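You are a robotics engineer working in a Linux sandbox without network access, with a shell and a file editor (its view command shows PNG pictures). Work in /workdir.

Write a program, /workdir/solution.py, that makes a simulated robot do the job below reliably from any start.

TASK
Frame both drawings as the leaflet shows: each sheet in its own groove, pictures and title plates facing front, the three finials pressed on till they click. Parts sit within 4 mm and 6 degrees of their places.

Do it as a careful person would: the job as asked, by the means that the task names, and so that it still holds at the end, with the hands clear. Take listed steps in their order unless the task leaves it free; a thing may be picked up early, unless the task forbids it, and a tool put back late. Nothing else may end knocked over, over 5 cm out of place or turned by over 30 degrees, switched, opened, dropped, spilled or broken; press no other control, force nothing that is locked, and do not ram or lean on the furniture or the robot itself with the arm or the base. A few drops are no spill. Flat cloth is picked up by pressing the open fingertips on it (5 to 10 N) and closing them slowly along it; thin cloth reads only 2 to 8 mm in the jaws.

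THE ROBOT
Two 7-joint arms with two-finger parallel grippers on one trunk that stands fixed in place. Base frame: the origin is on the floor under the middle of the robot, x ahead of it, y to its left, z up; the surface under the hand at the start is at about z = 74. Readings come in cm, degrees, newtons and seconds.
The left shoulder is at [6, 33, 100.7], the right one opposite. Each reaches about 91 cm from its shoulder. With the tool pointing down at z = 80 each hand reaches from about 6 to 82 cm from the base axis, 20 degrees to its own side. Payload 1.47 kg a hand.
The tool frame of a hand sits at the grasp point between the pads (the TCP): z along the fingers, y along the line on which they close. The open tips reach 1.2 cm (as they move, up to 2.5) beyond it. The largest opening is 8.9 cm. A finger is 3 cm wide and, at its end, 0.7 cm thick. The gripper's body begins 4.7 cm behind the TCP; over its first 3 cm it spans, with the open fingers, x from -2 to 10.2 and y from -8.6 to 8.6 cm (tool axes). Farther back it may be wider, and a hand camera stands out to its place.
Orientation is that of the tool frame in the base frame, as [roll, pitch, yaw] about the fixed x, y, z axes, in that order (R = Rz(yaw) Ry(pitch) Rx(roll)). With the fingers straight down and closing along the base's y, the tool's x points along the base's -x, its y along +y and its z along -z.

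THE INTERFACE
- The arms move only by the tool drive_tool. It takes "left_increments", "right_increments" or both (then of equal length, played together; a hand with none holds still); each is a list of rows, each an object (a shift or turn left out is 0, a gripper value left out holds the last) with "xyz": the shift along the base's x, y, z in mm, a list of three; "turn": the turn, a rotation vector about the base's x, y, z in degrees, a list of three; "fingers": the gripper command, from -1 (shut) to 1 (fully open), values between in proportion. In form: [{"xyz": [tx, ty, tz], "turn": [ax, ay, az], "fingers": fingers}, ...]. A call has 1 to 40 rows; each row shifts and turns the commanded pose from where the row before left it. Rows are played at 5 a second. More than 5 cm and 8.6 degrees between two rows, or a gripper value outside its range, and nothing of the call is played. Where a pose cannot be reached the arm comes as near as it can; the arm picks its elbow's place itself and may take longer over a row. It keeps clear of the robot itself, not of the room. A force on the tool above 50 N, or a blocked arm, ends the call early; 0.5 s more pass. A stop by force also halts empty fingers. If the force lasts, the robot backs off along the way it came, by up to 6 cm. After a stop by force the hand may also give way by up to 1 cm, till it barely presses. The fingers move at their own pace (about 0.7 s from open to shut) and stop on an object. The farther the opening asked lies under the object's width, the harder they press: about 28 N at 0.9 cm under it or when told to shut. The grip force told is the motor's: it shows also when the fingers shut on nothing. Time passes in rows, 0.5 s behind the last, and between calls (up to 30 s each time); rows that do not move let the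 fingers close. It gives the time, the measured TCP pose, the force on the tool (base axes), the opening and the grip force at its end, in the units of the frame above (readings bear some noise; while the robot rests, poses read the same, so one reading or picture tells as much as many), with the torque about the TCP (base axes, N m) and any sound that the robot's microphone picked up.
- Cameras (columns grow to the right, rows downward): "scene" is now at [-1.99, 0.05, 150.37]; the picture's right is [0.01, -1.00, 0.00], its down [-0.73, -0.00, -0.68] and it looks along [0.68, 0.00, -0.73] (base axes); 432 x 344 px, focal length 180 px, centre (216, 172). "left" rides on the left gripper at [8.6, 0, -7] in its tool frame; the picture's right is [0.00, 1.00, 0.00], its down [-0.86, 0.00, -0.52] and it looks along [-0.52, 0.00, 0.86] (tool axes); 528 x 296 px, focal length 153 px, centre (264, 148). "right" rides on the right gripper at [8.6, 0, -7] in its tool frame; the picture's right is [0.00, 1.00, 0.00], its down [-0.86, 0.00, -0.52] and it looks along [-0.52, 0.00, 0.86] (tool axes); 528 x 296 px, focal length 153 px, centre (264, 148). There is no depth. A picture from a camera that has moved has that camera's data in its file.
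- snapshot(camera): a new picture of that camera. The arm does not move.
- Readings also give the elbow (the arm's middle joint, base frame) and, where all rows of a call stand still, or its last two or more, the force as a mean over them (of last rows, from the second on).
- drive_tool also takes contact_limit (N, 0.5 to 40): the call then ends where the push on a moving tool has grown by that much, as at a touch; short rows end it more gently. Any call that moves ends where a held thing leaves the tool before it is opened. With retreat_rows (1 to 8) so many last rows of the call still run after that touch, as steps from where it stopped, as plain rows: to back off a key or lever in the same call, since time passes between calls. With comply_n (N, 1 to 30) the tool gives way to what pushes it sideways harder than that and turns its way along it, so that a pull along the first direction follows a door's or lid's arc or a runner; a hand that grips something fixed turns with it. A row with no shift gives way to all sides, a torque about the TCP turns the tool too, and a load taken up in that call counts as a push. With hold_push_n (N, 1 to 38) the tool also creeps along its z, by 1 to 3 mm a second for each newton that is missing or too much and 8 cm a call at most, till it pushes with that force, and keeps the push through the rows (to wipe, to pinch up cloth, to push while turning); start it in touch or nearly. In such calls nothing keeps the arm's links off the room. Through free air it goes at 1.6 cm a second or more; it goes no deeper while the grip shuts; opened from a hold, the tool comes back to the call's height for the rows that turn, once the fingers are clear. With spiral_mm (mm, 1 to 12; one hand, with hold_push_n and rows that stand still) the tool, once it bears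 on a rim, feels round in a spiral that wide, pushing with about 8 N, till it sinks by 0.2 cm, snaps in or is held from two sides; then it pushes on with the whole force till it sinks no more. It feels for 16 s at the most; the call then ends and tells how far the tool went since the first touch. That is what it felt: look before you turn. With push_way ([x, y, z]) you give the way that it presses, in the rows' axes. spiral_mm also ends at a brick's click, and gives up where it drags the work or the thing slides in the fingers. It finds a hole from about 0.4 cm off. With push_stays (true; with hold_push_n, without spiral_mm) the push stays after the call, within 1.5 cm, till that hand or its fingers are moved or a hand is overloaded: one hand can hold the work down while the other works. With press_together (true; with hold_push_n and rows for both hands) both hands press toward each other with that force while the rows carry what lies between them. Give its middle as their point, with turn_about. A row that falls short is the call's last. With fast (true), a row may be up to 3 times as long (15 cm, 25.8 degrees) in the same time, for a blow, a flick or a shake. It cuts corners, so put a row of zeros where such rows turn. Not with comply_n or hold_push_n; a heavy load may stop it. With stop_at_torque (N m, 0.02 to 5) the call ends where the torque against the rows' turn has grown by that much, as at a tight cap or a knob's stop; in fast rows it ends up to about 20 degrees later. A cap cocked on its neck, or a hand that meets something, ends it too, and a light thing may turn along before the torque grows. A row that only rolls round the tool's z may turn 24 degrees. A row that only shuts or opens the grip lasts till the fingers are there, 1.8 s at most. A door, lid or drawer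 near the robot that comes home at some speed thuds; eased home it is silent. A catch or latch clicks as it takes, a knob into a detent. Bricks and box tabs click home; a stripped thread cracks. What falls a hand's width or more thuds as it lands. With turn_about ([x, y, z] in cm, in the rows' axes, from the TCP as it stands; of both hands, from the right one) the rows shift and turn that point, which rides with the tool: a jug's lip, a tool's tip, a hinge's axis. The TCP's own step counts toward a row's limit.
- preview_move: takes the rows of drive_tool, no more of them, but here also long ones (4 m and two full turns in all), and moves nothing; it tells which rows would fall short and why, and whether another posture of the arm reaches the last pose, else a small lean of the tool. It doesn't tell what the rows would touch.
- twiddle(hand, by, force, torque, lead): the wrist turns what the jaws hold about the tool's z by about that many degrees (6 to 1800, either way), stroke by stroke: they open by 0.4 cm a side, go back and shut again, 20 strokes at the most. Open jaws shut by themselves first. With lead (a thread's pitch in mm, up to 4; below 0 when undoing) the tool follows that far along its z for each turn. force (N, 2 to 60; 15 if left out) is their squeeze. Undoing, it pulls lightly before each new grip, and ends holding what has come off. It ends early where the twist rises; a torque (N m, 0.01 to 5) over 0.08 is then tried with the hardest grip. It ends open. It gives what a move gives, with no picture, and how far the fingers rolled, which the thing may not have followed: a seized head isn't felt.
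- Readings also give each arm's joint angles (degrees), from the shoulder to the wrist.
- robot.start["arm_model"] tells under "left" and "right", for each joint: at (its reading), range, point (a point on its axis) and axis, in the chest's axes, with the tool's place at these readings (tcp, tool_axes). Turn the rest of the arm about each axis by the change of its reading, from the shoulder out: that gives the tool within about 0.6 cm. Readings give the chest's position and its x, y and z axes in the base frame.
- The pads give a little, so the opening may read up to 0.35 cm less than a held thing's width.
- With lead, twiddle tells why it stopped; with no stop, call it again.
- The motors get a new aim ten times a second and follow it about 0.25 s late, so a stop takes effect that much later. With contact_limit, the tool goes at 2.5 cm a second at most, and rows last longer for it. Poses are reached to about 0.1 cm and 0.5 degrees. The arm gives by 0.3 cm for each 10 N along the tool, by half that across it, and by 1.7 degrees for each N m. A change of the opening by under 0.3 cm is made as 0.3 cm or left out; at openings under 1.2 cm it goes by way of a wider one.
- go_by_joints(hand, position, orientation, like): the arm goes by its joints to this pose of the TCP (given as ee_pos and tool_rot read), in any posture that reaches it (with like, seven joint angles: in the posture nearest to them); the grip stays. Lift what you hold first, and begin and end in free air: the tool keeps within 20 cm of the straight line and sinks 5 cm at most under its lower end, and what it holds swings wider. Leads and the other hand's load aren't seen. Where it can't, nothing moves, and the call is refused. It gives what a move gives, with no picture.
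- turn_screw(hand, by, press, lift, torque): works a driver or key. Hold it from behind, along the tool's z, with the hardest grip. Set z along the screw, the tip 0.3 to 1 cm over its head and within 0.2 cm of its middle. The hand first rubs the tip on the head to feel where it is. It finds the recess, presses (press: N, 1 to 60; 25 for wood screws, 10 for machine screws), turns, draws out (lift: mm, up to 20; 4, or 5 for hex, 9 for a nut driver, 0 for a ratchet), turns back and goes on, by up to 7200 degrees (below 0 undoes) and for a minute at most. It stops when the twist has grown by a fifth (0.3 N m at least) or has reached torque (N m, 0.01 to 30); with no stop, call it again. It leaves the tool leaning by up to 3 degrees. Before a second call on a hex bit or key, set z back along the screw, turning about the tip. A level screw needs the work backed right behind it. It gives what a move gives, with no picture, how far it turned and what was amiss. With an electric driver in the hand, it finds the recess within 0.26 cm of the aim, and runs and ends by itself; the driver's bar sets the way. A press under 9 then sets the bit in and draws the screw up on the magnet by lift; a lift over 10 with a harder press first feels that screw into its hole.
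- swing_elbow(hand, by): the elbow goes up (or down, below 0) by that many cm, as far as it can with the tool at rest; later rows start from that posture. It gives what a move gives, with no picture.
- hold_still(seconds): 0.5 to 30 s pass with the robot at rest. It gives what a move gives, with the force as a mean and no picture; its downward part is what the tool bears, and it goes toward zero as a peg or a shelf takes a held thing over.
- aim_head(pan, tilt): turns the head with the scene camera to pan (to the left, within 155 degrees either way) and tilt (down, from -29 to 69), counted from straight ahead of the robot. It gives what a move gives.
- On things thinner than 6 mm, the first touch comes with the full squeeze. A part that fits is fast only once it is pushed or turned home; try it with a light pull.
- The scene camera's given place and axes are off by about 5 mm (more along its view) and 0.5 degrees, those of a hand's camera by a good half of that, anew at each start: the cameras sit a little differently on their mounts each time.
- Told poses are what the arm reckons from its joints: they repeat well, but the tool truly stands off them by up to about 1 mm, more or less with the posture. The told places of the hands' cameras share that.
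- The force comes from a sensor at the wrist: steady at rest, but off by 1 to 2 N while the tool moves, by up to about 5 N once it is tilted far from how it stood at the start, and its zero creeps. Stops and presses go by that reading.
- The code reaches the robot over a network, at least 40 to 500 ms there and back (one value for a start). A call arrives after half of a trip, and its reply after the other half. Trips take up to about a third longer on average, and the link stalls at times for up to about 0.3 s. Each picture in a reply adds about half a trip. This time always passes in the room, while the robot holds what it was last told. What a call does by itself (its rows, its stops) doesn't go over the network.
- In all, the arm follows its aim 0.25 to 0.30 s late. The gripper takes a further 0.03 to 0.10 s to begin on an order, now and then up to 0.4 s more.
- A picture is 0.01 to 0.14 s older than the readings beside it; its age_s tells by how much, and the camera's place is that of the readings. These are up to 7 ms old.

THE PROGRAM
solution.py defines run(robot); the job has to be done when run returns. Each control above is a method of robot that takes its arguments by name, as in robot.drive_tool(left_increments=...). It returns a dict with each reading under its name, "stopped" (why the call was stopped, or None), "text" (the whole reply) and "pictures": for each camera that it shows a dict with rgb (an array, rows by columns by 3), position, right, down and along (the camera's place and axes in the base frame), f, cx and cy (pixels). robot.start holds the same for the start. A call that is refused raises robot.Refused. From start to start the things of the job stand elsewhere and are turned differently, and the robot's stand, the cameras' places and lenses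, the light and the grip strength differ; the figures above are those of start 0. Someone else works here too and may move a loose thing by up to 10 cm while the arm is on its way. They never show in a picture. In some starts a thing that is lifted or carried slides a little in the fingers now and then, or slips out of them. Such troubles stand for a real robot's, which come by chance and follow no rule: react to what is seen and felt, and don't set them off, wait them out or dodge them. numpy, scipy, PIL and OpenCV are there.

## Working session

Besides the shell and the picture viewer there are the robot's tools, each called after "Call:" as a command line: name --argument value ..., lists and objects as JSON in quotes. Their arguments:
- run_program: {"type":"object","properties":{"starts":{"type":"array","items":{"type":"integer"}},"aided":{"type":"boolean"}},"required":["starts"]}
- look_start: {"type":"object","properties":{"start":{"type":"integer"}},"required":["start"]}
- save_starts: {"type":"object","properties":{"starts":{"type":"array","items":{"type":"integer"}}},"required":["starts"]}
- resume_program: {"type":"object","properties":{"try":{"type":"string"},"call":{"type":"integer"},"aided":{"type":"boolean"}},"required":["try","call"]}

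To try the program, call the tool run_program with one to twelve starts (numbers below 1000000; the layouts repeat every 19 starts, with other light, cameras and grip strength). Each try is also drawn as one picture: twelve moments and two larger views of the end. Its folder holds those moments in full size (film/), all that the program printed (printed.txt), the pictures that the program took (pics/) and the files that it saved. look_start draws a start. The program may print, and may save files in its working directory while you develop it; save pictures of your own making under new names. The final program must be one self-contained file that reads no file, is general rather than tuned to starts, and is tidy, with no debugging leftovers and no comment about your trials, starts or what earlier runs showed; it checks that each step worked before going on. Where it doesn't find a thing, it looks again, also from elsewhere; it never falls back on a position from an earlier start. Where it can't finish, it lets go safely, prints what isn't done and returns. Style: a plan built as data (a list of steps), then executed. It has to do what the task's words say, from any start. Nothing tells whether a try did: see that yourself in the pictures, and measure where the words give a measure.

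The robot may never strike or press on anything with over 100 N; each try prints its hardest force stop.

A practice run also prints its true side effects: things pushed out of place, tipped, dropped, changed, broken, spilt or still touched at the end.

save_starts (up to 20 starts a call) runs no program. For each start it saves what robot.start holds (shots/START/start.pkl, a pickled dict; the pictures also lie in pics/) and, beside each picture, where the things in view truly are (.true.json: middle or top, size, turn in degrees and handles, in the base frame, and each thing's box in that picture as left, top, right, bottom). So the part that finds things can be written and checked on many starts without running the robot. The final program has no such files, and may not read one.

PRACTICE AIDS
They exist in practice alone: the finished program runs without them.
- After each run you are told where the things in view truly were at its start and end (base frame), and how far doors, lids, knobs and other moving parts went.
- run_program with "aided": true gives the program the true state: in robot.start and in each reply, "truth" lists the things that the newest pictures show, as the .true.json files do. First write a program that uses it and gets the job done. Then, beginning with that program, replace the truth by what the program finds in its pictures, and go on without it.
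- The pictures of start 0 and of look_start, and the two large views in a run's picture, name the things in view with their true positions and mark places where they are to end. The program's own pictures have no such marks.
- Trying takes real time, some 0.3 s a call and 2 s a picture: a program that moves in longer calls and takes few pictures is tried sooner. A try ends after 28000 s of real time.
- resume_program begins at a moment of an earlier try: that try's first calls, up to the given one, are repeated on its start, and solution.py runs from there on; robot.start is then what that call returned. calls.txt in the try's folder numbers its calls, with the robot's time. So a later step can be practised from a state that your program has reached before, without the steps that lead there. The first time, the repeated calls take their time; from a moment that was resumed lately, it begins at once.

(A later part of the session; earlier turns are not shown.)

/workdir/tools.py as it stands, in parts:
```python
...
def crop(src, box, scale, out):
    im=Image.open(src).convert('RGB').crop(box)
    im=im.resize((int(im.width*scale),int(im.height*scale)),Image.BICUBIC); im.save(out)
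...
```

View /workdir/tmp/a.png

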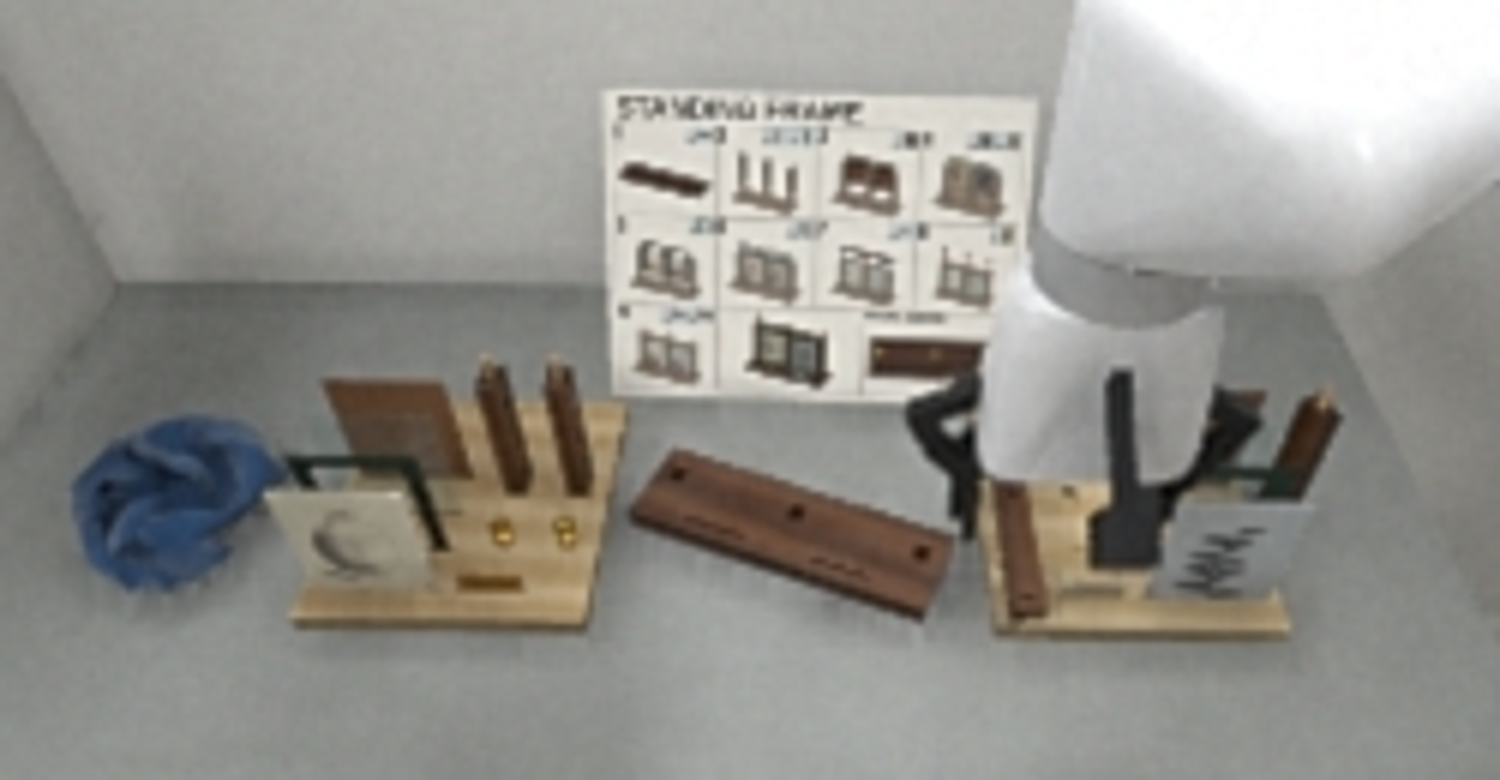

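View /workdir/tmp/b.png

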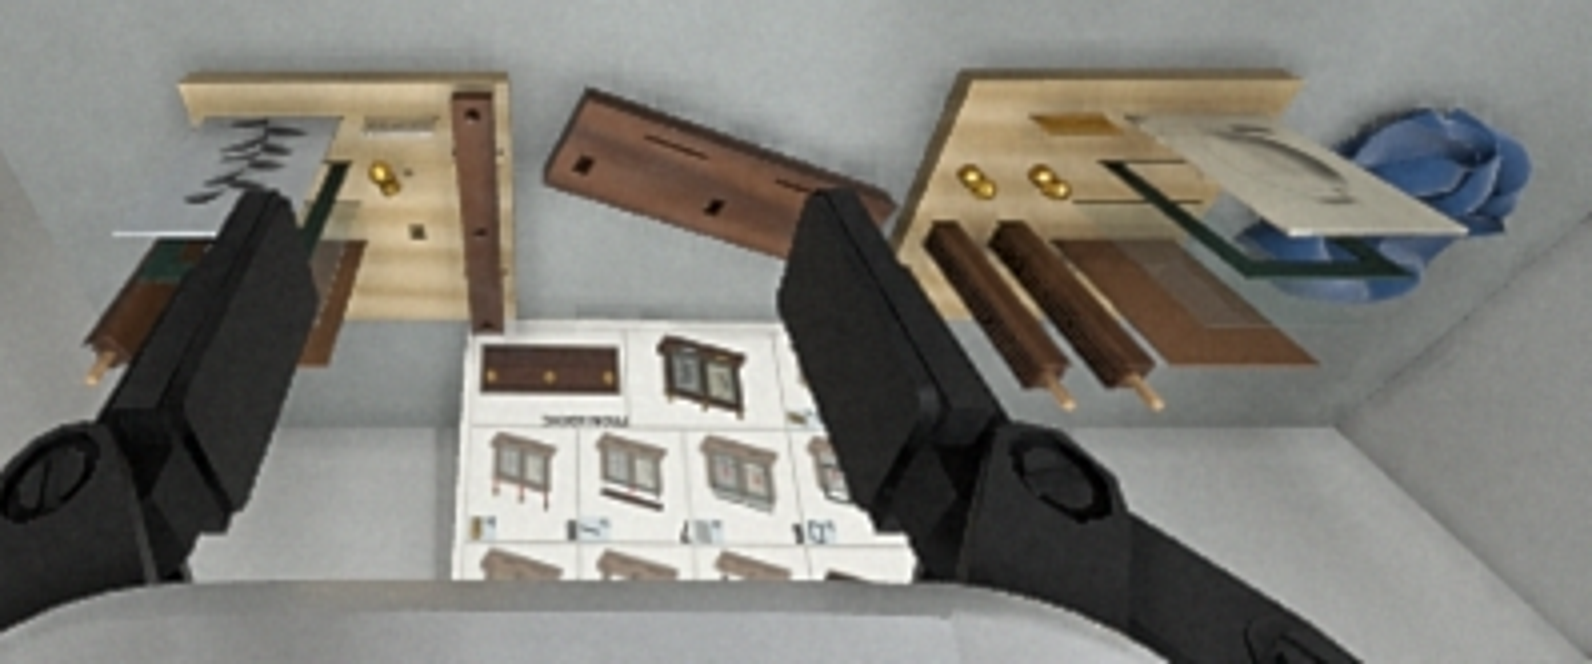

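View /workdir/tmp/c.png

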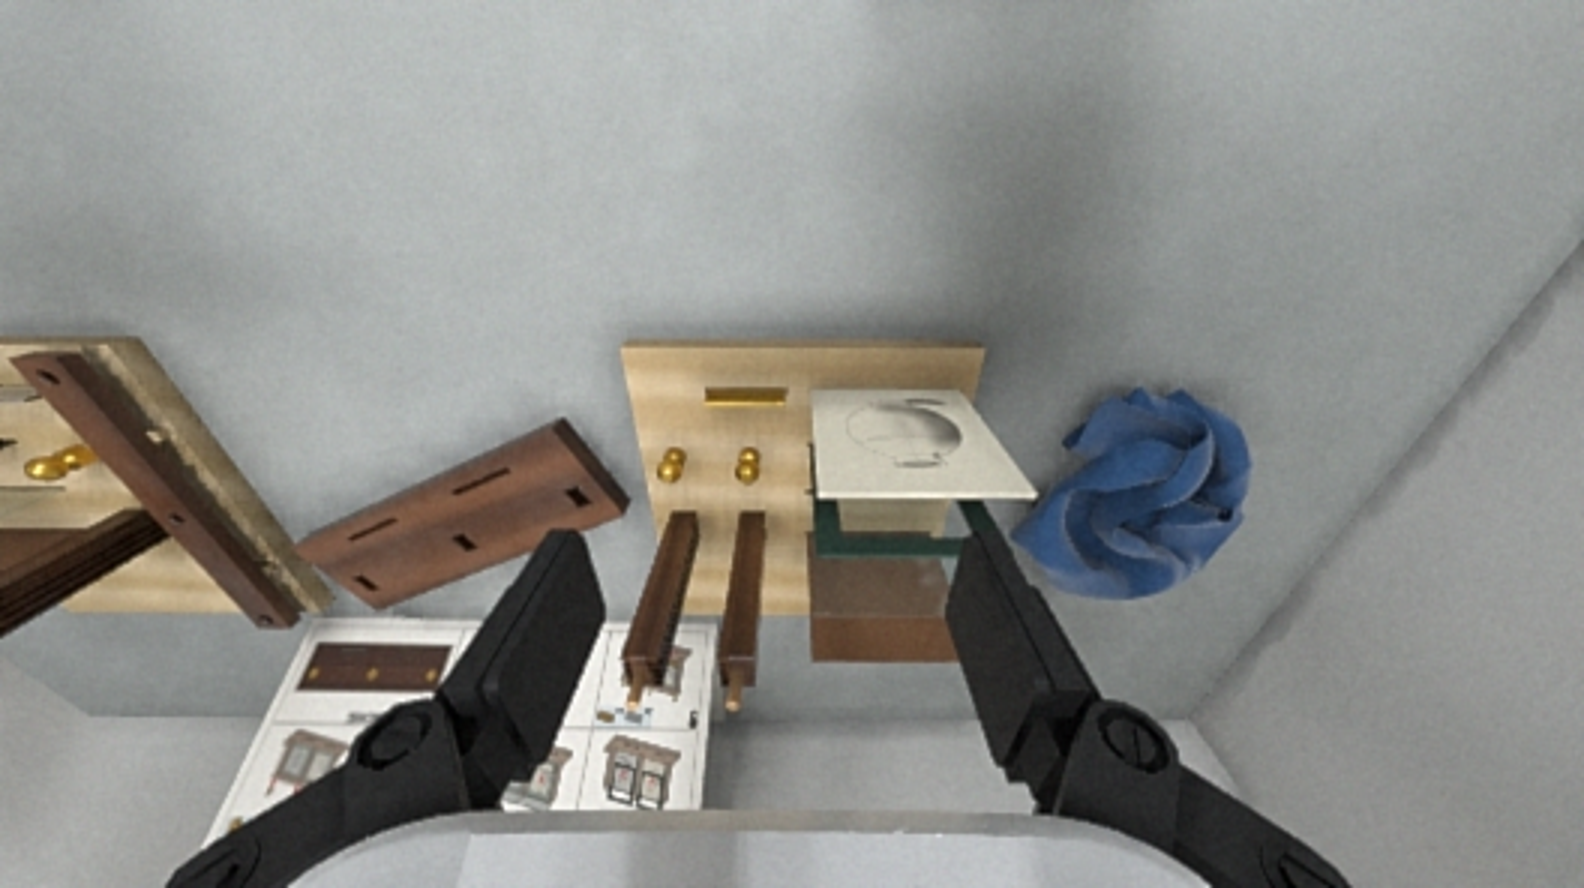

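```bash
cd /workdir; python3 - <<'E'
import json,glob,pickle
for s in range(19):
    seen={}
    for c in ['scene','right','left']:
        for t in json.load(open(f'shots/{s}/pics/000_{c}.true.json'))['things']:
            seen[(t['name'],tuple(t['centre']))]=t
    st=pickle.load(open(f'shots/{s}/start.pkl','rb'))
    print('== start',s, st['left_ee_pos'],st['right_ee_pos'],st['chest position'],st['head pan, tilt'], st['pictures']['scene']['f'], st['pictures']['left']['f'])
    if s<5:
      for k,t in sorted(seen.items()):
        print('  ',t['name'],t['centre'],t['size'],t['yaw'],t['tilt'],t['foot_top_z'], {a:b for a,b in t.items() if a not in('name','centre','size','yaw','tilt','foot_top_z','box')})
    else:
      print('   ', '; '.join(f"{t['name'][:7]} {t['centre'][0]},{t['centre'][1]},{t['centre'][2]}/{t['yaw']}" for k,t in sorted(seen.items()) if t['name'] in('frame plinth','end post','middle post','top rail','finial','pot study','leaf study') or 'study' in t['name']))
E
```

```text
== start 0 [30.32, 64.79, 109.45] [37.24, -12.03, 107.96] [0.0, 0.01, 100.7] [0.3, 46.9] 180.0 152.6
   backing board [70.0, -33.0, 81.1] [10.8, 0.3, 13.5] -90.0 0 [74.4, 87.9] {}
   backing board [70.0, 39.0, 81.1] [10.8, 0.3, 13.5] -90.0 0 [74.4, 87.9] {}
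   end post [66.8, -41.7, 82.6] [2.2, 3.0, 17.2] -72.0 0 [74.0, 91.2] {}
   end post [69.0, 29.0, 82.9] [2.2, 3.0, 17.2] -90.0 0 [74.3, 91.5] {}
   finial [62.0, 29.0, 77.3] [2.0, 2.0, 3.0] -90.0 0 [75.8, 78.8] {}
   frame plinth [64.2, 3.3, 75.2] [29.0, 9.2, 2.4] -112.0 0 [74.0, 76.4] {}
   glazing pane [65.5, -33.0, 81.1] [10.8, 0.3, 13.5] -90.0 0 [74.4, 87.9] {}
   glazing pane [65.5, 39.0, 81.1] [10.8, 0.3, 13.5] -90.0 0 [74.4, 87.9] {}
   gold title plate [56.5, 29.0, 76.4] [5.6, 0.3, 2.8] -90.0 0 [75.0, 77.8] {}
   leaf study [56.5, -33.0, 81.1] [10.8, 0.3, 13.5] -90.0 0 [74.4, 87.9] {}
   middle post [69.0, 23.2, 82.9] [2.2, 3.0, 17.2] -90.0 0 [74.3, 91.5] {}
   pot study [56.5, 39.0, 81.1] [10.8, 0.3, 13.5] -90.0 0 [74.4, 87.9] {}
   silver title plate [56.5, -23.0, 76.4] [5.6, 0.3, 2.8] -90.0 0 [75.0, 77.8] {}
   top rail [67.0, -17.1, 77.2] [27.2, 3.2, 1.2] 0.0 0 [76.6, 77.8] {}
   window mount [60.8, -33.0, 81.2] [10.8, 0.3, 13.5] -90.0 1 [74.4, 87.9] {}
   window mount [60.8, 39.0, 81.2] [10.8, 0.3, 13.5] -90.0 1 [74.4, 87.9] {}
== start 1 [46.26, 21.95, 98.97] [42.31, -18.72, 107.98] [-0.0, 0.0, 100.7] [-5.6, 43.9] 194.2 152.6
   backing board [65.0, -43.0, 81.1] [10.8, 0.3, 13.5] -90.0 0 [74.4, 87.9] {}
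   backing board [65.0, 29.0, 81.1] [10.8, 0.3, 13.5] -90.0 0 [74.4, 87.9] {}
   end post [64.0, -33.0, 82.9] [2.2, 3.0, 17.2] 90.0 0 [74.3, 91.5] {}
   end post [64.0, 19.0, 82.9] [2.2, 3.0, 17.2] -90.0 0 [74.3, 91.5] {}
   finial [57.0, 19.0, 77.3] [2.0, 2.0, 3.0] -90.0 0 [75.8, 78.8] {}
   frame plinth [64.6, -6.8, 75.2] [29.0, 9.2, 2.4] -65.0 0 [74.0, 76.4] {}
   glazing pane [60.5, -43.0, 81.1] [10.8, 0.3, 13.5] -90.0 0 [74.4, 87.9] {}
   glazing pane [60.5, 29.0, 81.1] [10.8, 0.3, 13.5] -90.0 0 [74.4, 87.9] {}
   gold title plate [51.5, 19.0, 76.4] [5.6, 0.3, 2.8] -90.0 0 [75.0, 77.8] {}
   leaf study [51.5, -43.0, 81.1] [10.8, 0.3, 13.5] -90.0 0 [74.4, 87.9] {}
   middle post [64.0, 13.2, 82.9] [2.2, 3.0, 17.2] -90.0 0 [74.3, 91.5] {}
   pot study [51.5, 29.0, 81.1] [10.8, 0.3, 13.5] -90.0 0 [74.4, 87.9] {}
   silver title plate [51.5, -33.0, 76.4] [5.6, 0.3, 2.8] -90.0 0 [75.0, 77.8] {}
   top rail [62.0, -27.1, 77.2] [27.2, 3.2, 1.2] 0.0 0 [76.6, 77.8] {}
   window mount [55.8, -43.0, 81.2] [10.8, 0.3, 13.5] -90.0 1 [74.4, 87.9] {}
   window mount [55.8, 29.0, 81.2] [10.8, 0.3, 13.5] -90.0 1 [74.4, 87.9] {}
== start 2 [30.57, 64.58, 108.39] [44.41, -13.02, 102.77] [-0.0, -0.0, 100.72] [-1.1, 49.4] 214.8 152.6
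   backing board [65.0, -33.0, 81.1] [10.8, 0.3, 13.5] -90.0 0 [74.4, 87.9] {}
   backing board [65.0, 39.0, 81.1] [10.8, 0.3, 13.5] -90.0 0 [74.4, 87.9] {}
   end post [64.0, -23.0, 82.9] [2.2, 3.0, 17.2] 90.0 0 [74.3, 91.5] {}
   end post [64.0, 29.0, 82.9] [2.2, 3.0, 17.2] -90.0 0 [74.3, 91.5] {}
   finial [57.0, 29.0, 77.3] [2.0, 2.0, 3.0] -90.0 0 [75.8, 78.8] {}
   frame plinth [57.7, -1.2, 75.2] [29.0, 9.2, 2.4] -174.0 0 [74.0, 76.4] {}
   glazing pane [60.5, -33.0, 81.1] [10.8, 0.3, 13.5] -90.0 0 [74.4, 87.9] {}
   glazing pane [60.5, 39.0, 81.1] [10.8, 0.3, 13.5] -90.0 0 [74.4, 87.9] {}
   gold title plate [51.5, 29.0, 76.4] [5.6, 0.3, 2.8] -90.0 0 [75.0, 77.8] {}
   leaf study [51.5, -33.0, 81.1] [10.8, 0.3, 13.5] -90.0 0 [74.4, 87.9] {}
   middle post [64.0, 23.2, 82.9] [2.2, 3.0, 17.2] -90.0 0 [74.3, 91.5] {}
   pot study [51.5, 39.0, 81.1] [10.8, 0.3, 13.5] -90.0 0 [74.4, 87.9] {}
   silver title plate [51.5, -23.0, 76.4] [5.6, 0.3, 2.8] -90.0 0 [75.0, 77.8] {}
   top rail [62.0, -17.1, 77.2] [27.2, 3.2, 1.2] 0.0 0 [76.6, 77.8] {}
   window mount [55.8, -33.0, 81.2] [10.8, 0.3, 13.5] -90.0 1 [74.4, 87.9] {}
   window mount [55.8, 39.0, 81.2] [10.8, 0.3, 13.5] -90.0 1 [74.4, 87.9] {}
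== start 3 [38.11, 26.28, 107.09] [46.1, -3.74, 102.37] [0.0, 0.0, 100.7] [6.1, 47.6] 198.0 152.6
   backing board [69.5, 45.9, 81.1] [10.8, 0.3, 13.5] -91.0 0 [74.4, 87.9] {}
   backing board [69.7, -28.0, 81.1] [10.8, 0.3, 13.5] -90.0 3 [74.4, 87.9] {}
   end post [68.3, 35.9, 82.9] [2.2, 3.0, 17.2] -91.0 0 [74.3, 91.5] {}
   end post [72.7, -30.2, 76.9] [2.2, 3.0, 17.2] 133.0 90 [75.8, 78.0] {}
   finial [61.3, 36.1, 77.3] [2.0, 2.0, 3.0] -91.0 0 [75.8, 78.8] {}
   frame plinth [63.2, 10.7, 75.2] [29.0, 9.2, 2.4] 164.0 0 [74.0, 76.4] {}
   glazing pane [65.0, 46.0, 81.1] [10.8, 0.3, 13.5] -91.0 0 [74.4, 87.9] {}
   glazing pane [65.5, -28.0, 81.1] [10.8, 0.3, 13.5] -90.0 0 [74.4, 87.9] {}
   gold title plate [55.8, 36.2, 76.4] [5.6, 0.3, 2.8] -91.0 0 [75.0, 77.8] {}
   leaf study [56.5, -28.0, 81.1] [10.8, 0.3, 13.5] -90.0 0 [74.4, 87.9] {}
   middle post [68.2, 30.1, 82.9] [2.2, 3.0, 17.2] -91.0 0 [74.3, 91.5] {}
   pot study [56.0, 46.2, 81.1] [10.8, 0.3, 13.5] -91.0 0 [74.4, 87.9] {}
   silver title plate [56.5, -18.0, 76.4] [5.6, 0.3, 2.8] -90.0 0 [75.0, 77.8] {}
   top rail [67.0, -12.1, 77.2] [27.2, 3.2, 1.2] 0.0 0 [76.6, 77.8] {}
   window mount [60.4, 46.1, 81.2] [10.8, 0.3, 13.5] -91.0 1 [74.4, 87.9] {}
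   window mount [60.8, -28.0, 81.2] [10.8, 0.3, 13.5] -90.0 1 [74.4, 87.9] {}
== start 4 [46.65, 33.05, 98.58] [48.97, -9.21, 107.48] [0.0, 0.0, 100.71] [1.0, 45.5] 178.9 152.6
   backing board [69.6, -33.4, 81.1] [10.8, 0.3, 13.5] -91.0 0 [74.4, 87.9] {}
   backing board [70.0, 39.0, 81.1] [10.8, 0.3, 13.5] -90.0 0 [74.4, 87.9] {}
   end post [68.7, -23.3, 82.9] [2.2, 3.0, 17.2] 89.0 0 [74.3, 91.5] {}
   end post [73.2, 57.2, 75.8] [2.2, 3.0, 17.2] -98.0 94 [74.0, 77.6] {}
   finial [62.0, 29.0, 77.3] [2.0, 2.0, 3.0] -90.0 0 [75.8, 78.8] {}
   frame plinth [63.1, 2.8, 75.2] [29.0, 9.2, 2.4] -90.0 0 [74.0, 76.4] {}
   glazing pane [65.1, -33.3, 81.1] [10.8, 0.3, 13.5] -91.0 0 [74.4, 87.9] {}
   glazing pane [65.5, 39.0, 81.1] [10.8, 0.3, 13.5] -90.0 0 [74.4, 87.9] {}
   gold title plate [56.5, 29.0, 76.4] [5.6, 0.3, 2.8] -90.0 0 [75.0, 77.8] {}
   leaf study [56.1, -33.2, 81.1] [10.8, 0.3, 13.5] -91.0 0 [74.4, 87.9] {}
   middle post [69.0, 23.2, 82.9] [2.2, 3.0, 17.2] -90.0 0 [74.3, 91.5] {}
   pot study [56.5, 39.0, 81.1] [10.8, 0.3, 13.5] -90.0 0 [74.4, 87.9] {}
   silver title plate [56.2, -23.2, 76.4] [5.6, 0.3, 2.8] -91.0 0 [75.0, 77.8] {}
   top rail [66.7, -17.4, 77.2] [27.2, 3.2, 1.2] -1.0 0 [76.6, 77.8] {}
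   window mount [60.4, -33.3, 81.2] [10.8, 0.3, 13.5] -91.0 1 [74.4, 87.9] {}
   window mount [60.8, 39.0, 81.2] [10.8, 0.3, 13.5] -90.0 1 [74.4, 87.9] {}
== start 5 [32.17, 63.28, 105.52] [36.48, -14.29, 109.24] [-0.0, 0.02, 100.71] [2.4, 41.1] 190.3 152.6
    end pos 62.8,-28.6,82.9/94.0; end pos 64.0,24.0,82.9/-90.0; finial 57.0,24.0,77.3/-90.0; frame p 57.9,0.1,75.2/167.0; leaf st 51.2,-39.5,81.1/-86.0; middle  64.0,18.2,82.9/-90.0; pot stu 51.5,34.0,81.1/-90.0; top rai 60.4,-22.9,77.2/4.0
== start 6 [55.45, 34.49, 99.86] [45.48, -8.68, 103.72] [-0.02, 0.0, 100.69] [1.1, 47.4] 180.8 152.6
    end pos 69.0,-23.0,82.9/90.0; end pos 69.0,29.0,82.9/-90.0; finial 60.1,28.1,76.7/89.0; frame p 65.2,1.5,75.2/-150.0; leaf st 56.5,-33.0,81.1/-90.0; middle  69.0,23.2,82.9/-90.0; pot stu 56.5,39.0,81.1/-90.0; top rai 67.0,-17.1,77.2/0.0
== start 7 [40.88, 21.57, 107.29] [37.29, -11.97, 109.22] [0.02, 0.01, 100.69] [-2.9, 50.1] 174.7 152.6
    end pos 63.3,-31.7,82.9/87.0; end pos 64.0,24.0,82.9/-90.0; finial 57.0,24.0,77.3/-90.0; frame p 57.2,-3.0,75.2/-26.0; leaf st 50.3,-41.0,81.1/-93.0; middle  64.0,18.2,82.9/-90.0; pot stu 51.5,34.0,81.1/-90.0; top rai 61.6,-25.7,77.2/-3.0
== start 8 [36.3, 59.05, 101.03] [34.23, -61.4, 109.49] [0.01, -0.01, 100.68] [-2.6, 36.6] 211.4 152.6
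    end pos 74.0,-33.0,82.9/90.0; end pos 74.0,19.0,82.9/-90.0; finial 67.0,19.0,77.3/-90.0; frame p 68.9,-17.1,75.2/-3.0; leaf st 61.5,-43.0,81.1/-90.0; middle  74.0,13.2,82.9/-90.0; pot stu 61.5,29.0,81.1/-90.0; top rai 72.0,-27.1,77.2/0.0
== start 9 [47.11, 21.64, 99.16] [37.8, -10.24, 106.27] [-0.0, -0.01, 100.69] [-2.9, 48.8] 179.3 152.6
    end pos 61.6,-45.2,82.5/-78.0; end pos 68.4,24.0,82.9/-92.0; finial 61.6,22.3,76.7/-37.0; frame p 61.3,0.5,75.2/-178.0; leaf st 56.5,-38.0,81.1/-90.0; middle  68.2,18.2,82.9/-92.0; pot stu 56.4,34.5,81.1/-92.0; top rai 67.0,-22.1,77.2/0.0
== start 10 [39.22, 24.64, 108.99] [45.85, -6.27, 99.05] [0.02, -0.01, 100.7] [2.4, 46.8] 182.3 152.6
    end pos 68.6,30.5,82.9/-91.0; end pos 69.0,-23.0,82.9/90.0; finial 63.0,30.2,76.7/-9.0; frame p 66.5,3.8,75.2/101.0; leaf st 56.5,-33.0,81.1/-90.0; middle  68.6,24.7,82.9/-91.0; pot stu 56.3,40.7,81.1/-91.0; top rai 67.0,-17.1,77.2/0.0
== start 11 [40.5, 28.92, 107.95] [45.09, -10.33, 101.25] [-0.01, -0.0, 100.7] [-3.3, 40.1] 182.8 152.6
    end pos 68.0,28.2,82.9/-94.0; end pos 69.0,-23.0,82.9/90.0; finial 61.4,30.9,76.7/28.0; frame p 65.9,0.1,75.2/-152.0; leaf st 56.5,-33.0,81.1/-90.0; middle  67.6,22.4,82.9/-94.0; pot stu 56.2,39.0,81.1/-94.0; top rai 67.0,-17.1,77.2/0.0
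== start 12 [49.77, 31.07, 103.38] [43.36, -15.95, 103.15] [-0.0, -0.01, 100.71] [1.1, 54.5] 223.5 152.6
    end pos 64.0,24.0,82.9/-90.0; end pos 64.1,-30.1,82.9/91.0; finial 57.0,24.0,77.3/-90.0; frame p 59.9,6.3,75.2/3.0; leaf st 51.8,-40.3,81.1/-89.0; middle  64.0,18.2,82.9/-90.0; pot stu 51.5,34.0,81.1/-90.0; top rai 62.0,-24.2,77.2/1.0
== start 13 [41.15, 21.25, 107.6] [43.68, -15.24, 106.5] [-0.02, -0.0, 100.71] [-1.6, 50.2] 193.1 152.6
    end pos 64.0,-28.0,82.9/90.0; end pos 64.0,24.0,82.9/-90.0; finial 56.7,22.6,76.7/49.0; frame p 57.0,4.3,75.2/-8.0; leaf st 51.5,-38.0,81.1/-90.0; middle  64.0,18.2,82.9/-90.0; pot stu 51.5,34.0,81.1/-90.0; top rai 62.0,-22.1,77.2/0.0
== start 14 [48.87, 29.68, 100.59] [44.43, -12.92, 103.9] [-0.01, 0.01, 100.71] [-2.6, 51.2] 211.0 152.6
    end pos 62.7,-28.5,82.9/94.0; end pos 63.3,24.7,82.9/-93.0; finial 58.0,23.9,76.7/-136.0; frame p 59.7,-3.0,75.2/8.0; leaf st 51.0,-39.4,81.1/-86.0; middle  63.0,18.9,82.9/-93.0; pot stu 51.4,35.4,81.1/-93.0; top rai 60.3,-22.8,77.2/4.0
== start 15 [41.96, 19.57, 101.38] [45.31, -9.51, 98.89] [0.01, 0.0, 100.72] [-2.6, 49.8] 211.4 152.6
    end pos 63.2,-29.5,82.9/93.0; end pos 63.9,27.1,82.9/-88.0; finial 58.5,28.5,76.7/38.0; frame p 57.7,-5.6,75.2/-17.0; leaf st 51.2,-40.1,81.1/-87.0; middle  64.2,21.3,82.9/-88.0; pot stu 51.1,36.6,81.1/-88.0; top rai 60.9,-23.7,77.2/3.0
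== start 16 [34.48, 61.12, 102.87] [41.5, -20.49, 102.89] [0.01, -0.01, 100.7] [-4.6, 49.8] 165.8 152.6
    end pos 64.0,-33.0,82.9/90.0; end pos 64.1,20.7,82.9/-89.0; finial 58.7,22.8,76.7/40.0; frame p 58.6,-7.4,75.2/-145.0; leaf st 51.5,-43.0,81.1/-90.0; middle  64.2,14.9,82.9/-89.0; pot stu 51.5,30.5,81.1/-89.0; top rai 62.0,-27.1,77.2/0.0
== start 17 [48.46, 22.49, 100.32] [41.75, -20.03, 103.71] [0.0, -0.0, 100.7] [0.1, 43.5] 194.2 152.6
    end pos 68.9,-33.1,82.9/92.0; end pos 69.0,19.0,82.9/-90.0; finial 62.0,19.0,77.3/-90.0; frame p 67.4,-5.2,75.2/44.0; leaf st 56.7,-43.4,81.1/-88.0; middle  69.0,13.2,82.9/-90.0; pot stu 56.5,29.0,81.1/-90.0; top rai 66.7,-27.2,77.2/2.0
== start 18 [47.43, 30.96, 99.72] [45.47, -8.66, 104.89] [0.0, -0.03, 100.7] [5.3, 39.7] 183.5 152.6
    end pos 63.9,-25.0,82.9/89.0; end pos 64.0,29.0,82.9/-90.0; finial 58.9,27.7,76.7/29.0; frame p 60.9,2.2,75.2/-62.0; leaf st 51.2,-34.8,81.1/-91.0; middle  55.5,47.8,82.6/56.0; pot stu 51.5,39.0,81.1/-90.0; top rai 62.0,-19.1,77.2/-1.0
```

```bash
cd /workdir; python3 - <<'E'
from PIL import Image, ImageDraw
W=Image.new('RGB',(4*500,5*300))
for s in range(19):
    im=Image.open(f'shots/{s}/pics/000_scene.png').convert('RGB').crop((90,80,340,230)).resize((500,300),Image.BICUBIC)
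    ImageDraw.Draw(im).text((5,5),str(s),fill='red')
    W.paste(im,((s%4)*500,(s//4)*300))
W.save('tmp/a.png')
E
```

```text
(no output)
```

View /workdir/tmp/a.png

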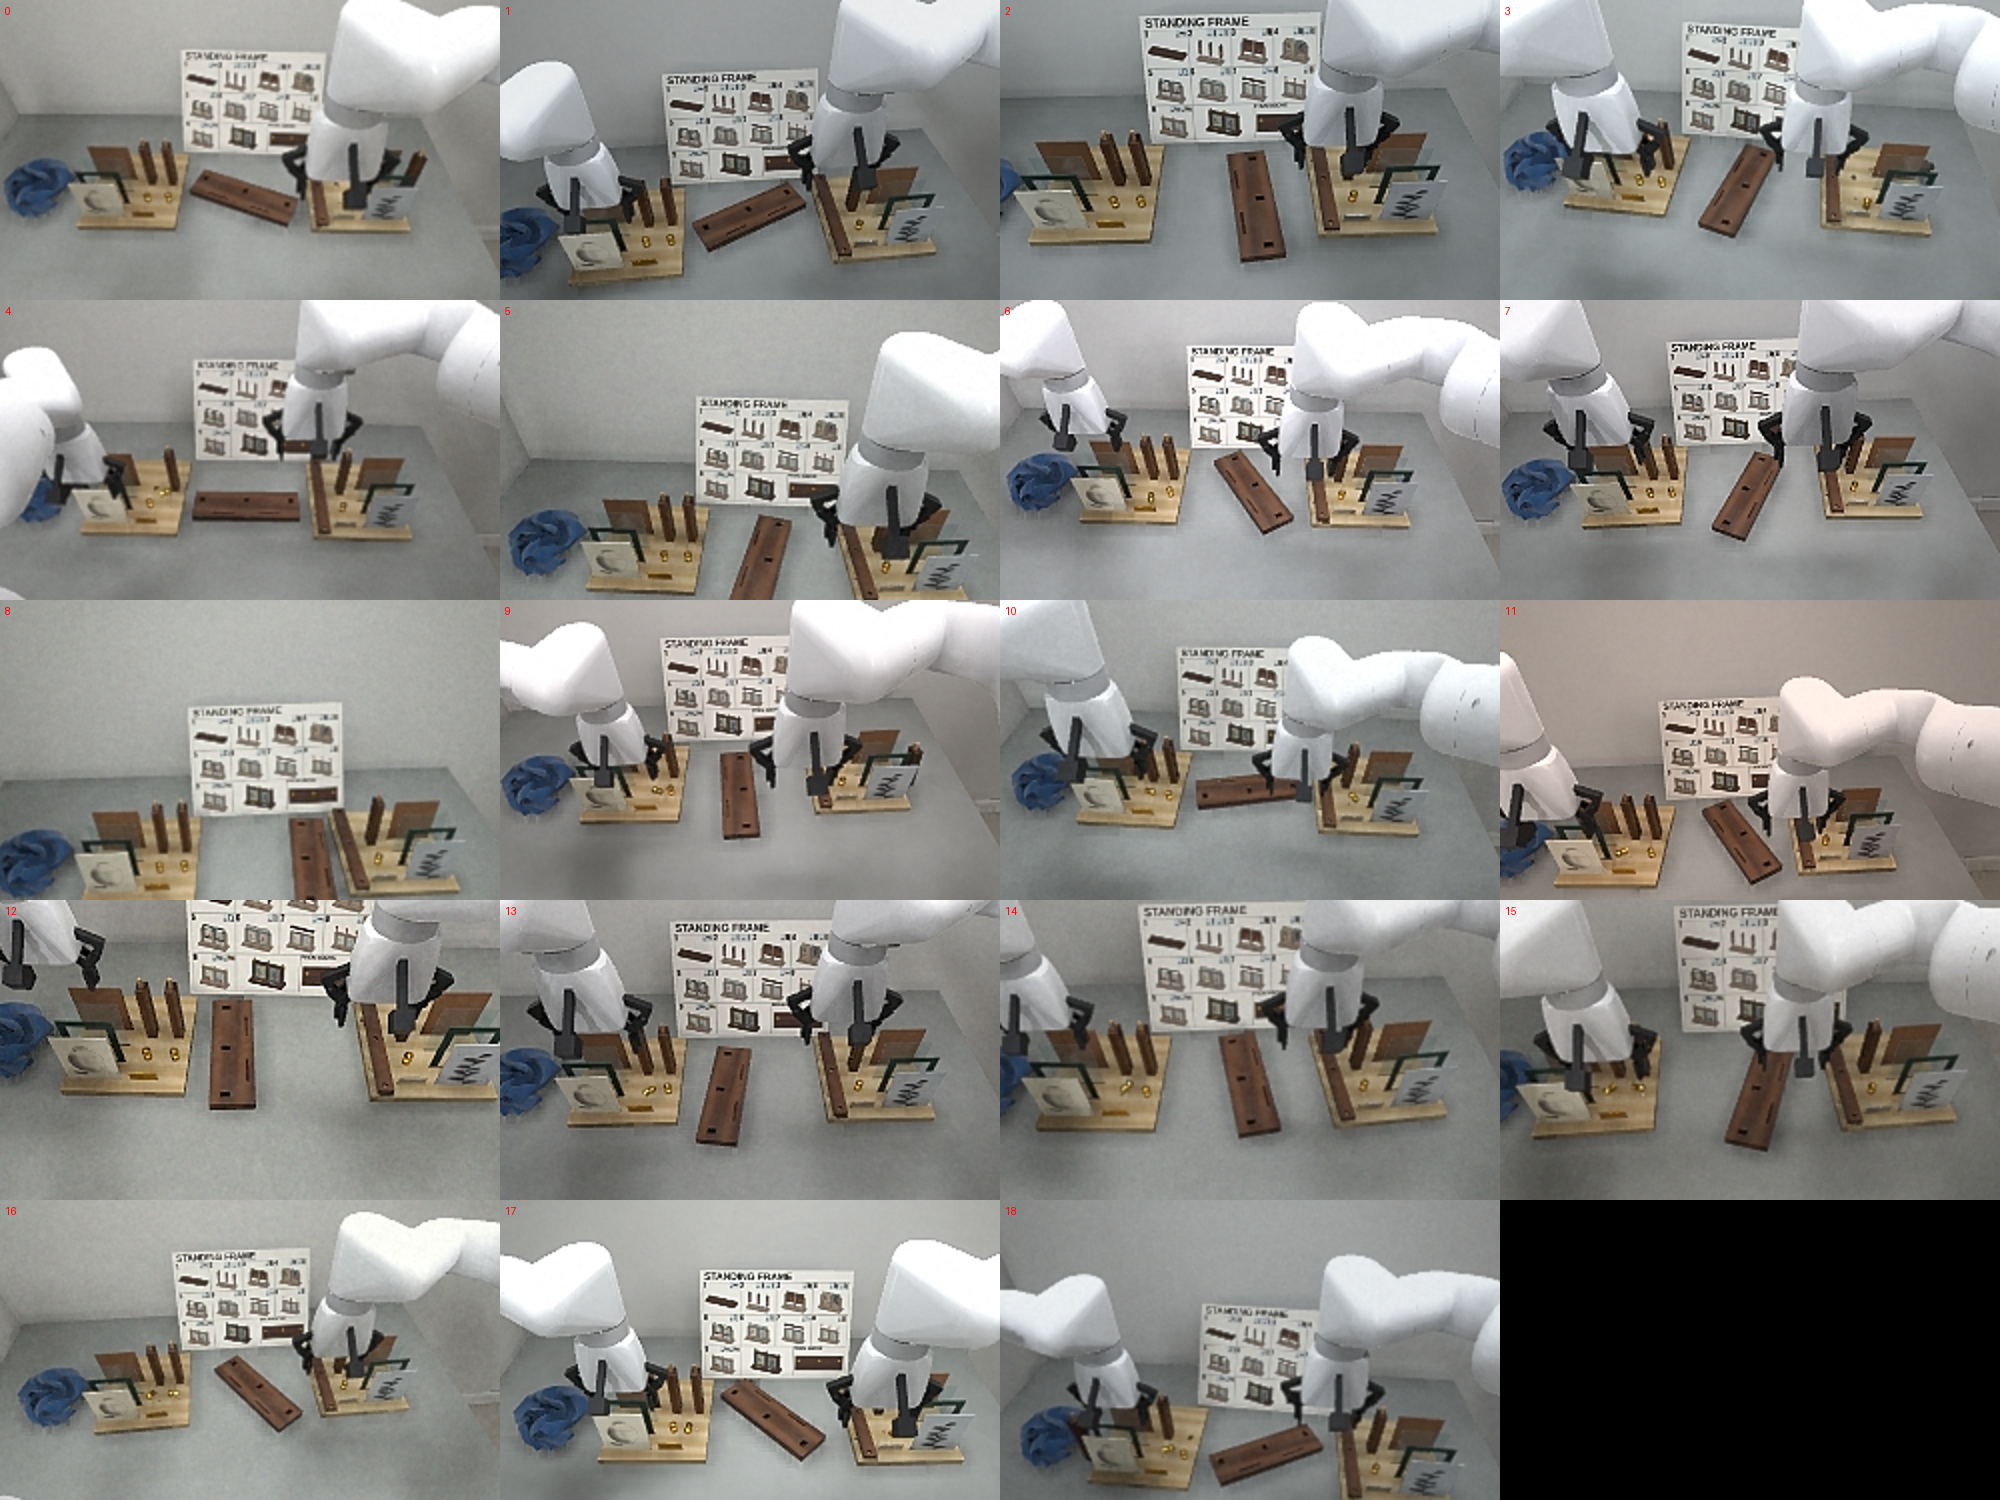

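```bash
cd /workdir; cat > lib0.py <<'E'
import numpy as np, pickle, time
from scipy.spatial.transform import Rotation as Rot
def rpy(r): return Rot.from_euler('xyz', r, degrees=True).as_matrix()
def Rz(a): return Rot.from_euler('z', a, degrees=True).as_matrix()
def Ry(a): return Rot.from_euler('y', a, degrees=True).as_matrix()
def Rx(a): return Rot.from_euler('x', a, degrees=True).as_matrix()
DOWN=np.diag([-1.,1,-1])
class B:
    def __init__(s,robot):
        s.r=robot; s.last=robot.start; s.n=0; s.shots=[]
    def pose(s,h): return np.array(s.last[h+'_ee_pos']), rpy(s.last[h+'_tool_rot'])
    def rows(s,h,p,R=None,step=4.0,ang=8.0,fingers=None):
        p0,R0=s.pose(h)
        if R is None: R=R0
        d=np.array(p,float)-p0; w=Rot.from_matrix(R@R0.T).as_rotvec(degrees=True)
        n=int(max(1,np.ceil(np.linalg.norm(d)/step),np.ceil(np.linalg.norm(w)/ang)))
        row={'xyz':(d*10/n).tolist(),'turn':(w/n).tolist()}
        if fingers is not None: row['fingers']=fingers
        return [dict(row) for _ in range(n)]
    def drive(s,h,rows,**k):
        for i in range(0,len(rows),40):
            s.last=s.r.drive_tool(**{h+'_increments':rows[i:i+40]},**k)
        return s.last
    def go(s,h,p,R=None,step=4.0,fingers=None,**k):
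        o=s.drive(h,s.rows(h,p,R,step=step,fingers=fingers),**k)
        q,Q=s.pose(h)
        e=0 if R is None else np.degrees(Rot.from_matrix(R@Q.T).magnitude())
        print('go',h,np.round(p,2),'err',np.round(q-p,2),round(e,2),o['stopped'],o[h+'_joint angles'],list(o.get('pictures',{})),o['t'])
        return o
    def snap(s,c,name):
        o=s.r.snapshot(camera=c); pic=o['pictures'][c]
        from PIL import Image
        Image.fromarray(pic['rgb']).save(f'{name}.png')
        pickle.dump(o,open(f'{name}.pkl','wb'))
        return pic
def cam_pose(eye,target,up=(0,0,1),flip=False):
    a=np.array(target,float)-eye; a/=np.linalg.norm(a)
    u=np.array(up,float); d=u-a*(u@a); d/=np.linalg.norm(d)
    if flip: d=-d
    r=np.cross(d,a)
    C=np.array([[0,1,0],[-.856,0,-.517],[-.517,0,.856]]).T
    R=np.array([r,d,a]).T@np.linalg.inv(C)
    R=Rot.from_matrix(R).as_matrix()
    return np.array(eye)-R@np.array([8.6,0,-7]),R
E
cat lib0.py > solution.py; cat >> solution.py <<'E'
def run(robot):
    b=B(robot)
    o=b.go('right',[45,-30,112],DOWN)
    print(o['text'])
    o=b.go('left',[45,40,112],DOWN)
    b.snap('scene','scene')
    for i,(e,t) in enumerate([([55,0,104],[88,0,88]),([66,10,102],[88,10,96]),([66,-6,102],[88,-6,96]),([66,-6,94],[86,-6,84]),([66,10,94],[86,10,84])]):
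        p,R=cam_pose(np.array(e,float),t)
        print(p)
        if i==0: b.go('right',[45,-10,112],DOWN)
        b.go('right',p,R)
        b.snap('right',f'leaf{i}')
E
```

```text
(no output)
```

Call:
run_program --starts '[6]' --aided true

```text
start 6: the program ran to its end; ended at 17 s after 14 calls; force stops 0; side effects: none; picture: runs/003_start6/film.png
truly, at the start (base frame, cm): frame plinth middle [65.2, 1.5, 75.2], turned -150.0 degrees; end post middle [69.0, 29.0, 82.9], turned -90.0 degrees; middle post middle [69.0, 23.2, 82.9], turned -90.0 degrees; end post middle [69.0, -23.0, 82.9], turned 90.0 degrees; glazing pane middle [65.5, 39.0, 81.1], turned -90.0 degrees; window mount middle [60.8, 39.0, 81.2], turned -90.0 degrees; pot study middle [56.5, 39.0, 81.1], turned -90.0 degrees; backing board middle [70.0, 39.0, 81.1], turned -90.0 degrees; gold title plate middle [56.5, 29.0, 76.4], turned -90.0 degrees; glazing pane middle [65.5, -33.0, 81.1], turned -90.0 degrees; window mount middle [60.8, -33.0, 81.2], turned -90.0 degrees; leaf study middle [56.5, -33.0, 81.1], turned -90.0 degrees; backing board middle [70.0, -33.0, 81.1], turned -90.0 degrees; silver title plate middle [56.5, -23.0, 76.4], turned -90.0 degrees; top rail middle [67.0, -17.1, 77.2], turned 0.0 degrees; finial middle [60.1, 28.1, 76.7], turned 89.0 degrees
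truly, at the end (base frame, cm): frame plinth middle [65.2, 1.5, 75.2], turned -150.0 degrees; end post middle [69.0, 29.0, 82.9], turned -90.0 degrees; middle post middle [69.0, 23.2, 82.9], turned -90.0 degrees; end post middle [69.0, -23.0, 82.9], turned 90.0 degrees; glazing pane middle [65.5, 39.0, 81.1], turned -90.0 degrees; window mount middle [60.8, 39.0, 81.2], turned -90.0 degrees; pot study middle [56.5, 39.0, 81.1], turned -90.0 degrees; backing board middle [70.0, 39.0, 81.1], turned -90.0 degrees; gold title plate middle [56.5, 29.0, 76.4], turned -90.0 degrees; window mount middle [60.8, -33.0, 81.2], turned -90.0 degrees; top rail middle [67.0, -17.1, 77.2], turned 0.0 degrees; finial middle [60.1, 28.1, 76.7], turned 89.0 degrees; finial middle [62.0, 23.2, 77.3], turned -90.0 degrees; finial middle [62.0, -23.0, 77.3], turned -90.0 degrees; leaflet middle [92.9, -0.3, 87.3], turned -89.0 degrees; left frame board middle [67.0, 33.0, 75.2], turned -90.0 degrees
go right [ 45 -30 112] err [-0.04  0.    0.03] 0.1 None [16.1, -16.4, -9.7, 108.3, -2.6, 87.8, -173.1] [] 2.0
t: 2.0
left_ee_pos: [55.45, 34.46, 99.87]
left_tool_rot: [180.0, 0.1, -179.9]
left_contact_force: [0.1, 0.0, 0.1]
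left_torque: [0.0, 0.01, 0.0]
left_opening: 8.88
left_gripper_force: 0.1
left_joint angles: [103.5, -35.9, -86.8, 105.2, -36.6, 79.5, -154.9]
left_elbow: [15.11, 48.3, 124.59]
right_ee_pos: [44.96, -30.0, 112.03]
right_tool_rot: [179.9, 0.0, 180.0]
right_contact_force: [0.1, 0.0, 0.4]
right_torque: [-0.01, 0.01, -0.01]
right_opening: 8.88
right_gripper_force: 0.0
right_joint angles: [16.1, -16.4, -9.7, 108.3, -2.6, 87.8, -173.1]
right_elbow: [3.09, -34.81, 130.3]
right joints allow a turn about the tool's z of: [360.0, 0.0]
chest position: [-0.02, 0.0, 100.69]
chest axes: [[1.0, -0.0001, 0.0], [0.0001, 1.0, 0.0], [0.0, 0.0, 1.0]]
head pan, tilt: [1.1, 47.4]
go left [ 45  40 112] err [-0.01  0.07 -0.01] 0.33 None [74.2, -40.7, -55.4, 105.3, -33.0, 98.7, -159.3] [] 3.7
[ 66.02509903   0.         102.81374899]
go right [ 45 -10 112] err [-0.01  0.04  0.  ] 0.1 None [25.6, -4.0, 4.8, 96.3, 0.2, 87.8, -149.7] [] 5.7
go right [ 66.03   0.   102.81] err [ 0.08 -0.02  0.05] 0.32 None [29.7, 22.0, 3.9, 89.1, -27.2, 44.0, -131.4] [] 7.8
[ 77.05500274  10.         102.86424217]
go right [ 77.06  10.   102.86] err [-0.06  0.02 -0.11] 0.32 None [36.4, 59.8, 0.8, 33.0, -31.5, 53.8, -132.2] [] 9.7
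[ 77.05500274  -6.         102.86424217]
go right [ 77.06  -6.   102.86] err [ 0.03 -0.01  0.09] 0.3 None [21.9, 32.0, 1.8, 80.0, -34.0, 30.9, -133.2] [] 11.8
[77.00981389 -6.         92.67939476]
go right [77.01 -6.   92.68] err [ 0.   -0.07  0.02] 0.36 None [19.8, 41.6, 4.5, 75.3, -25.9, 35.8, -140.0] [] 14.2
[77.00981389 10.         92.67939476]
go right [77.01 10.   92.68] err [-0.1  -1.62 -0.09] 0.14 None [33.9, 71.6, 3.1, 22.4, -23.6, 60.3, -138.8] [] 16.4
```

```bash
cd /workdir; ls -R runs/003_start6 | head -60; cat runs/003_start6/calls.txt; python3 - <<'E'
from PIL import Image
W=Image.new('RGB',(2*1056,2*592))
for i,k in enumerate([1,2,4,3]):
    im=Image.open(f'runs/003_start6/leaf{k}.png').rotate(180).resize((1056,592),Image.BICUBIC)
    W.paste(im,((i%2)*1056,(i//2)*592))
W.save('tmp/a.png')
E
```

```text
runs/003_start6:
calls.txt
film
film.png
leaf0.pkl
leaf0.png
leaf1.pkl
leaf1.png
leaf2.pkl
leaf2.png
leaf3.pkl
leaf3.png
leaf4.pkl
leaf4.png
pics
printed.txt
scene.pkl
scene.png
solution.py

runs/003_start6/film:
00_0s.png
01_0s.png
02_4s.png
03_4s.png
04_4s.png
05_10s.png
06_10s.png
07_16s.png
08_16s.png
09_16s.png
10_17s.png
11_17s.png

runs/003_start6/pics:
000_left.json
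000_left.png
000_right.json
000_right.png
000_scene.json
000_scene.png
003_scene.json
003_scene.png
006_right.json
006_right.png
009_right.json
009_right.png
011_right.json
011_right.png
013_right.json
013_right.png
016_right.json
016_right.png
1 2.0 s drive_tool
2 3.7 s drive_tool
3 3.9 s snapshot
4 5.7 s drive_tool
5 7.8 s drive_tool
6 7.9 s snapshot
7 9.7 s drive_tool
8 9.8 s snapshot
9 11.8 s drive_tool
10 11.9 s snapshot
11 14.2 s drive_tool
12 14.3 s snapshot
13 16.4 s drive_tool
14 16.6 s snapshot
```

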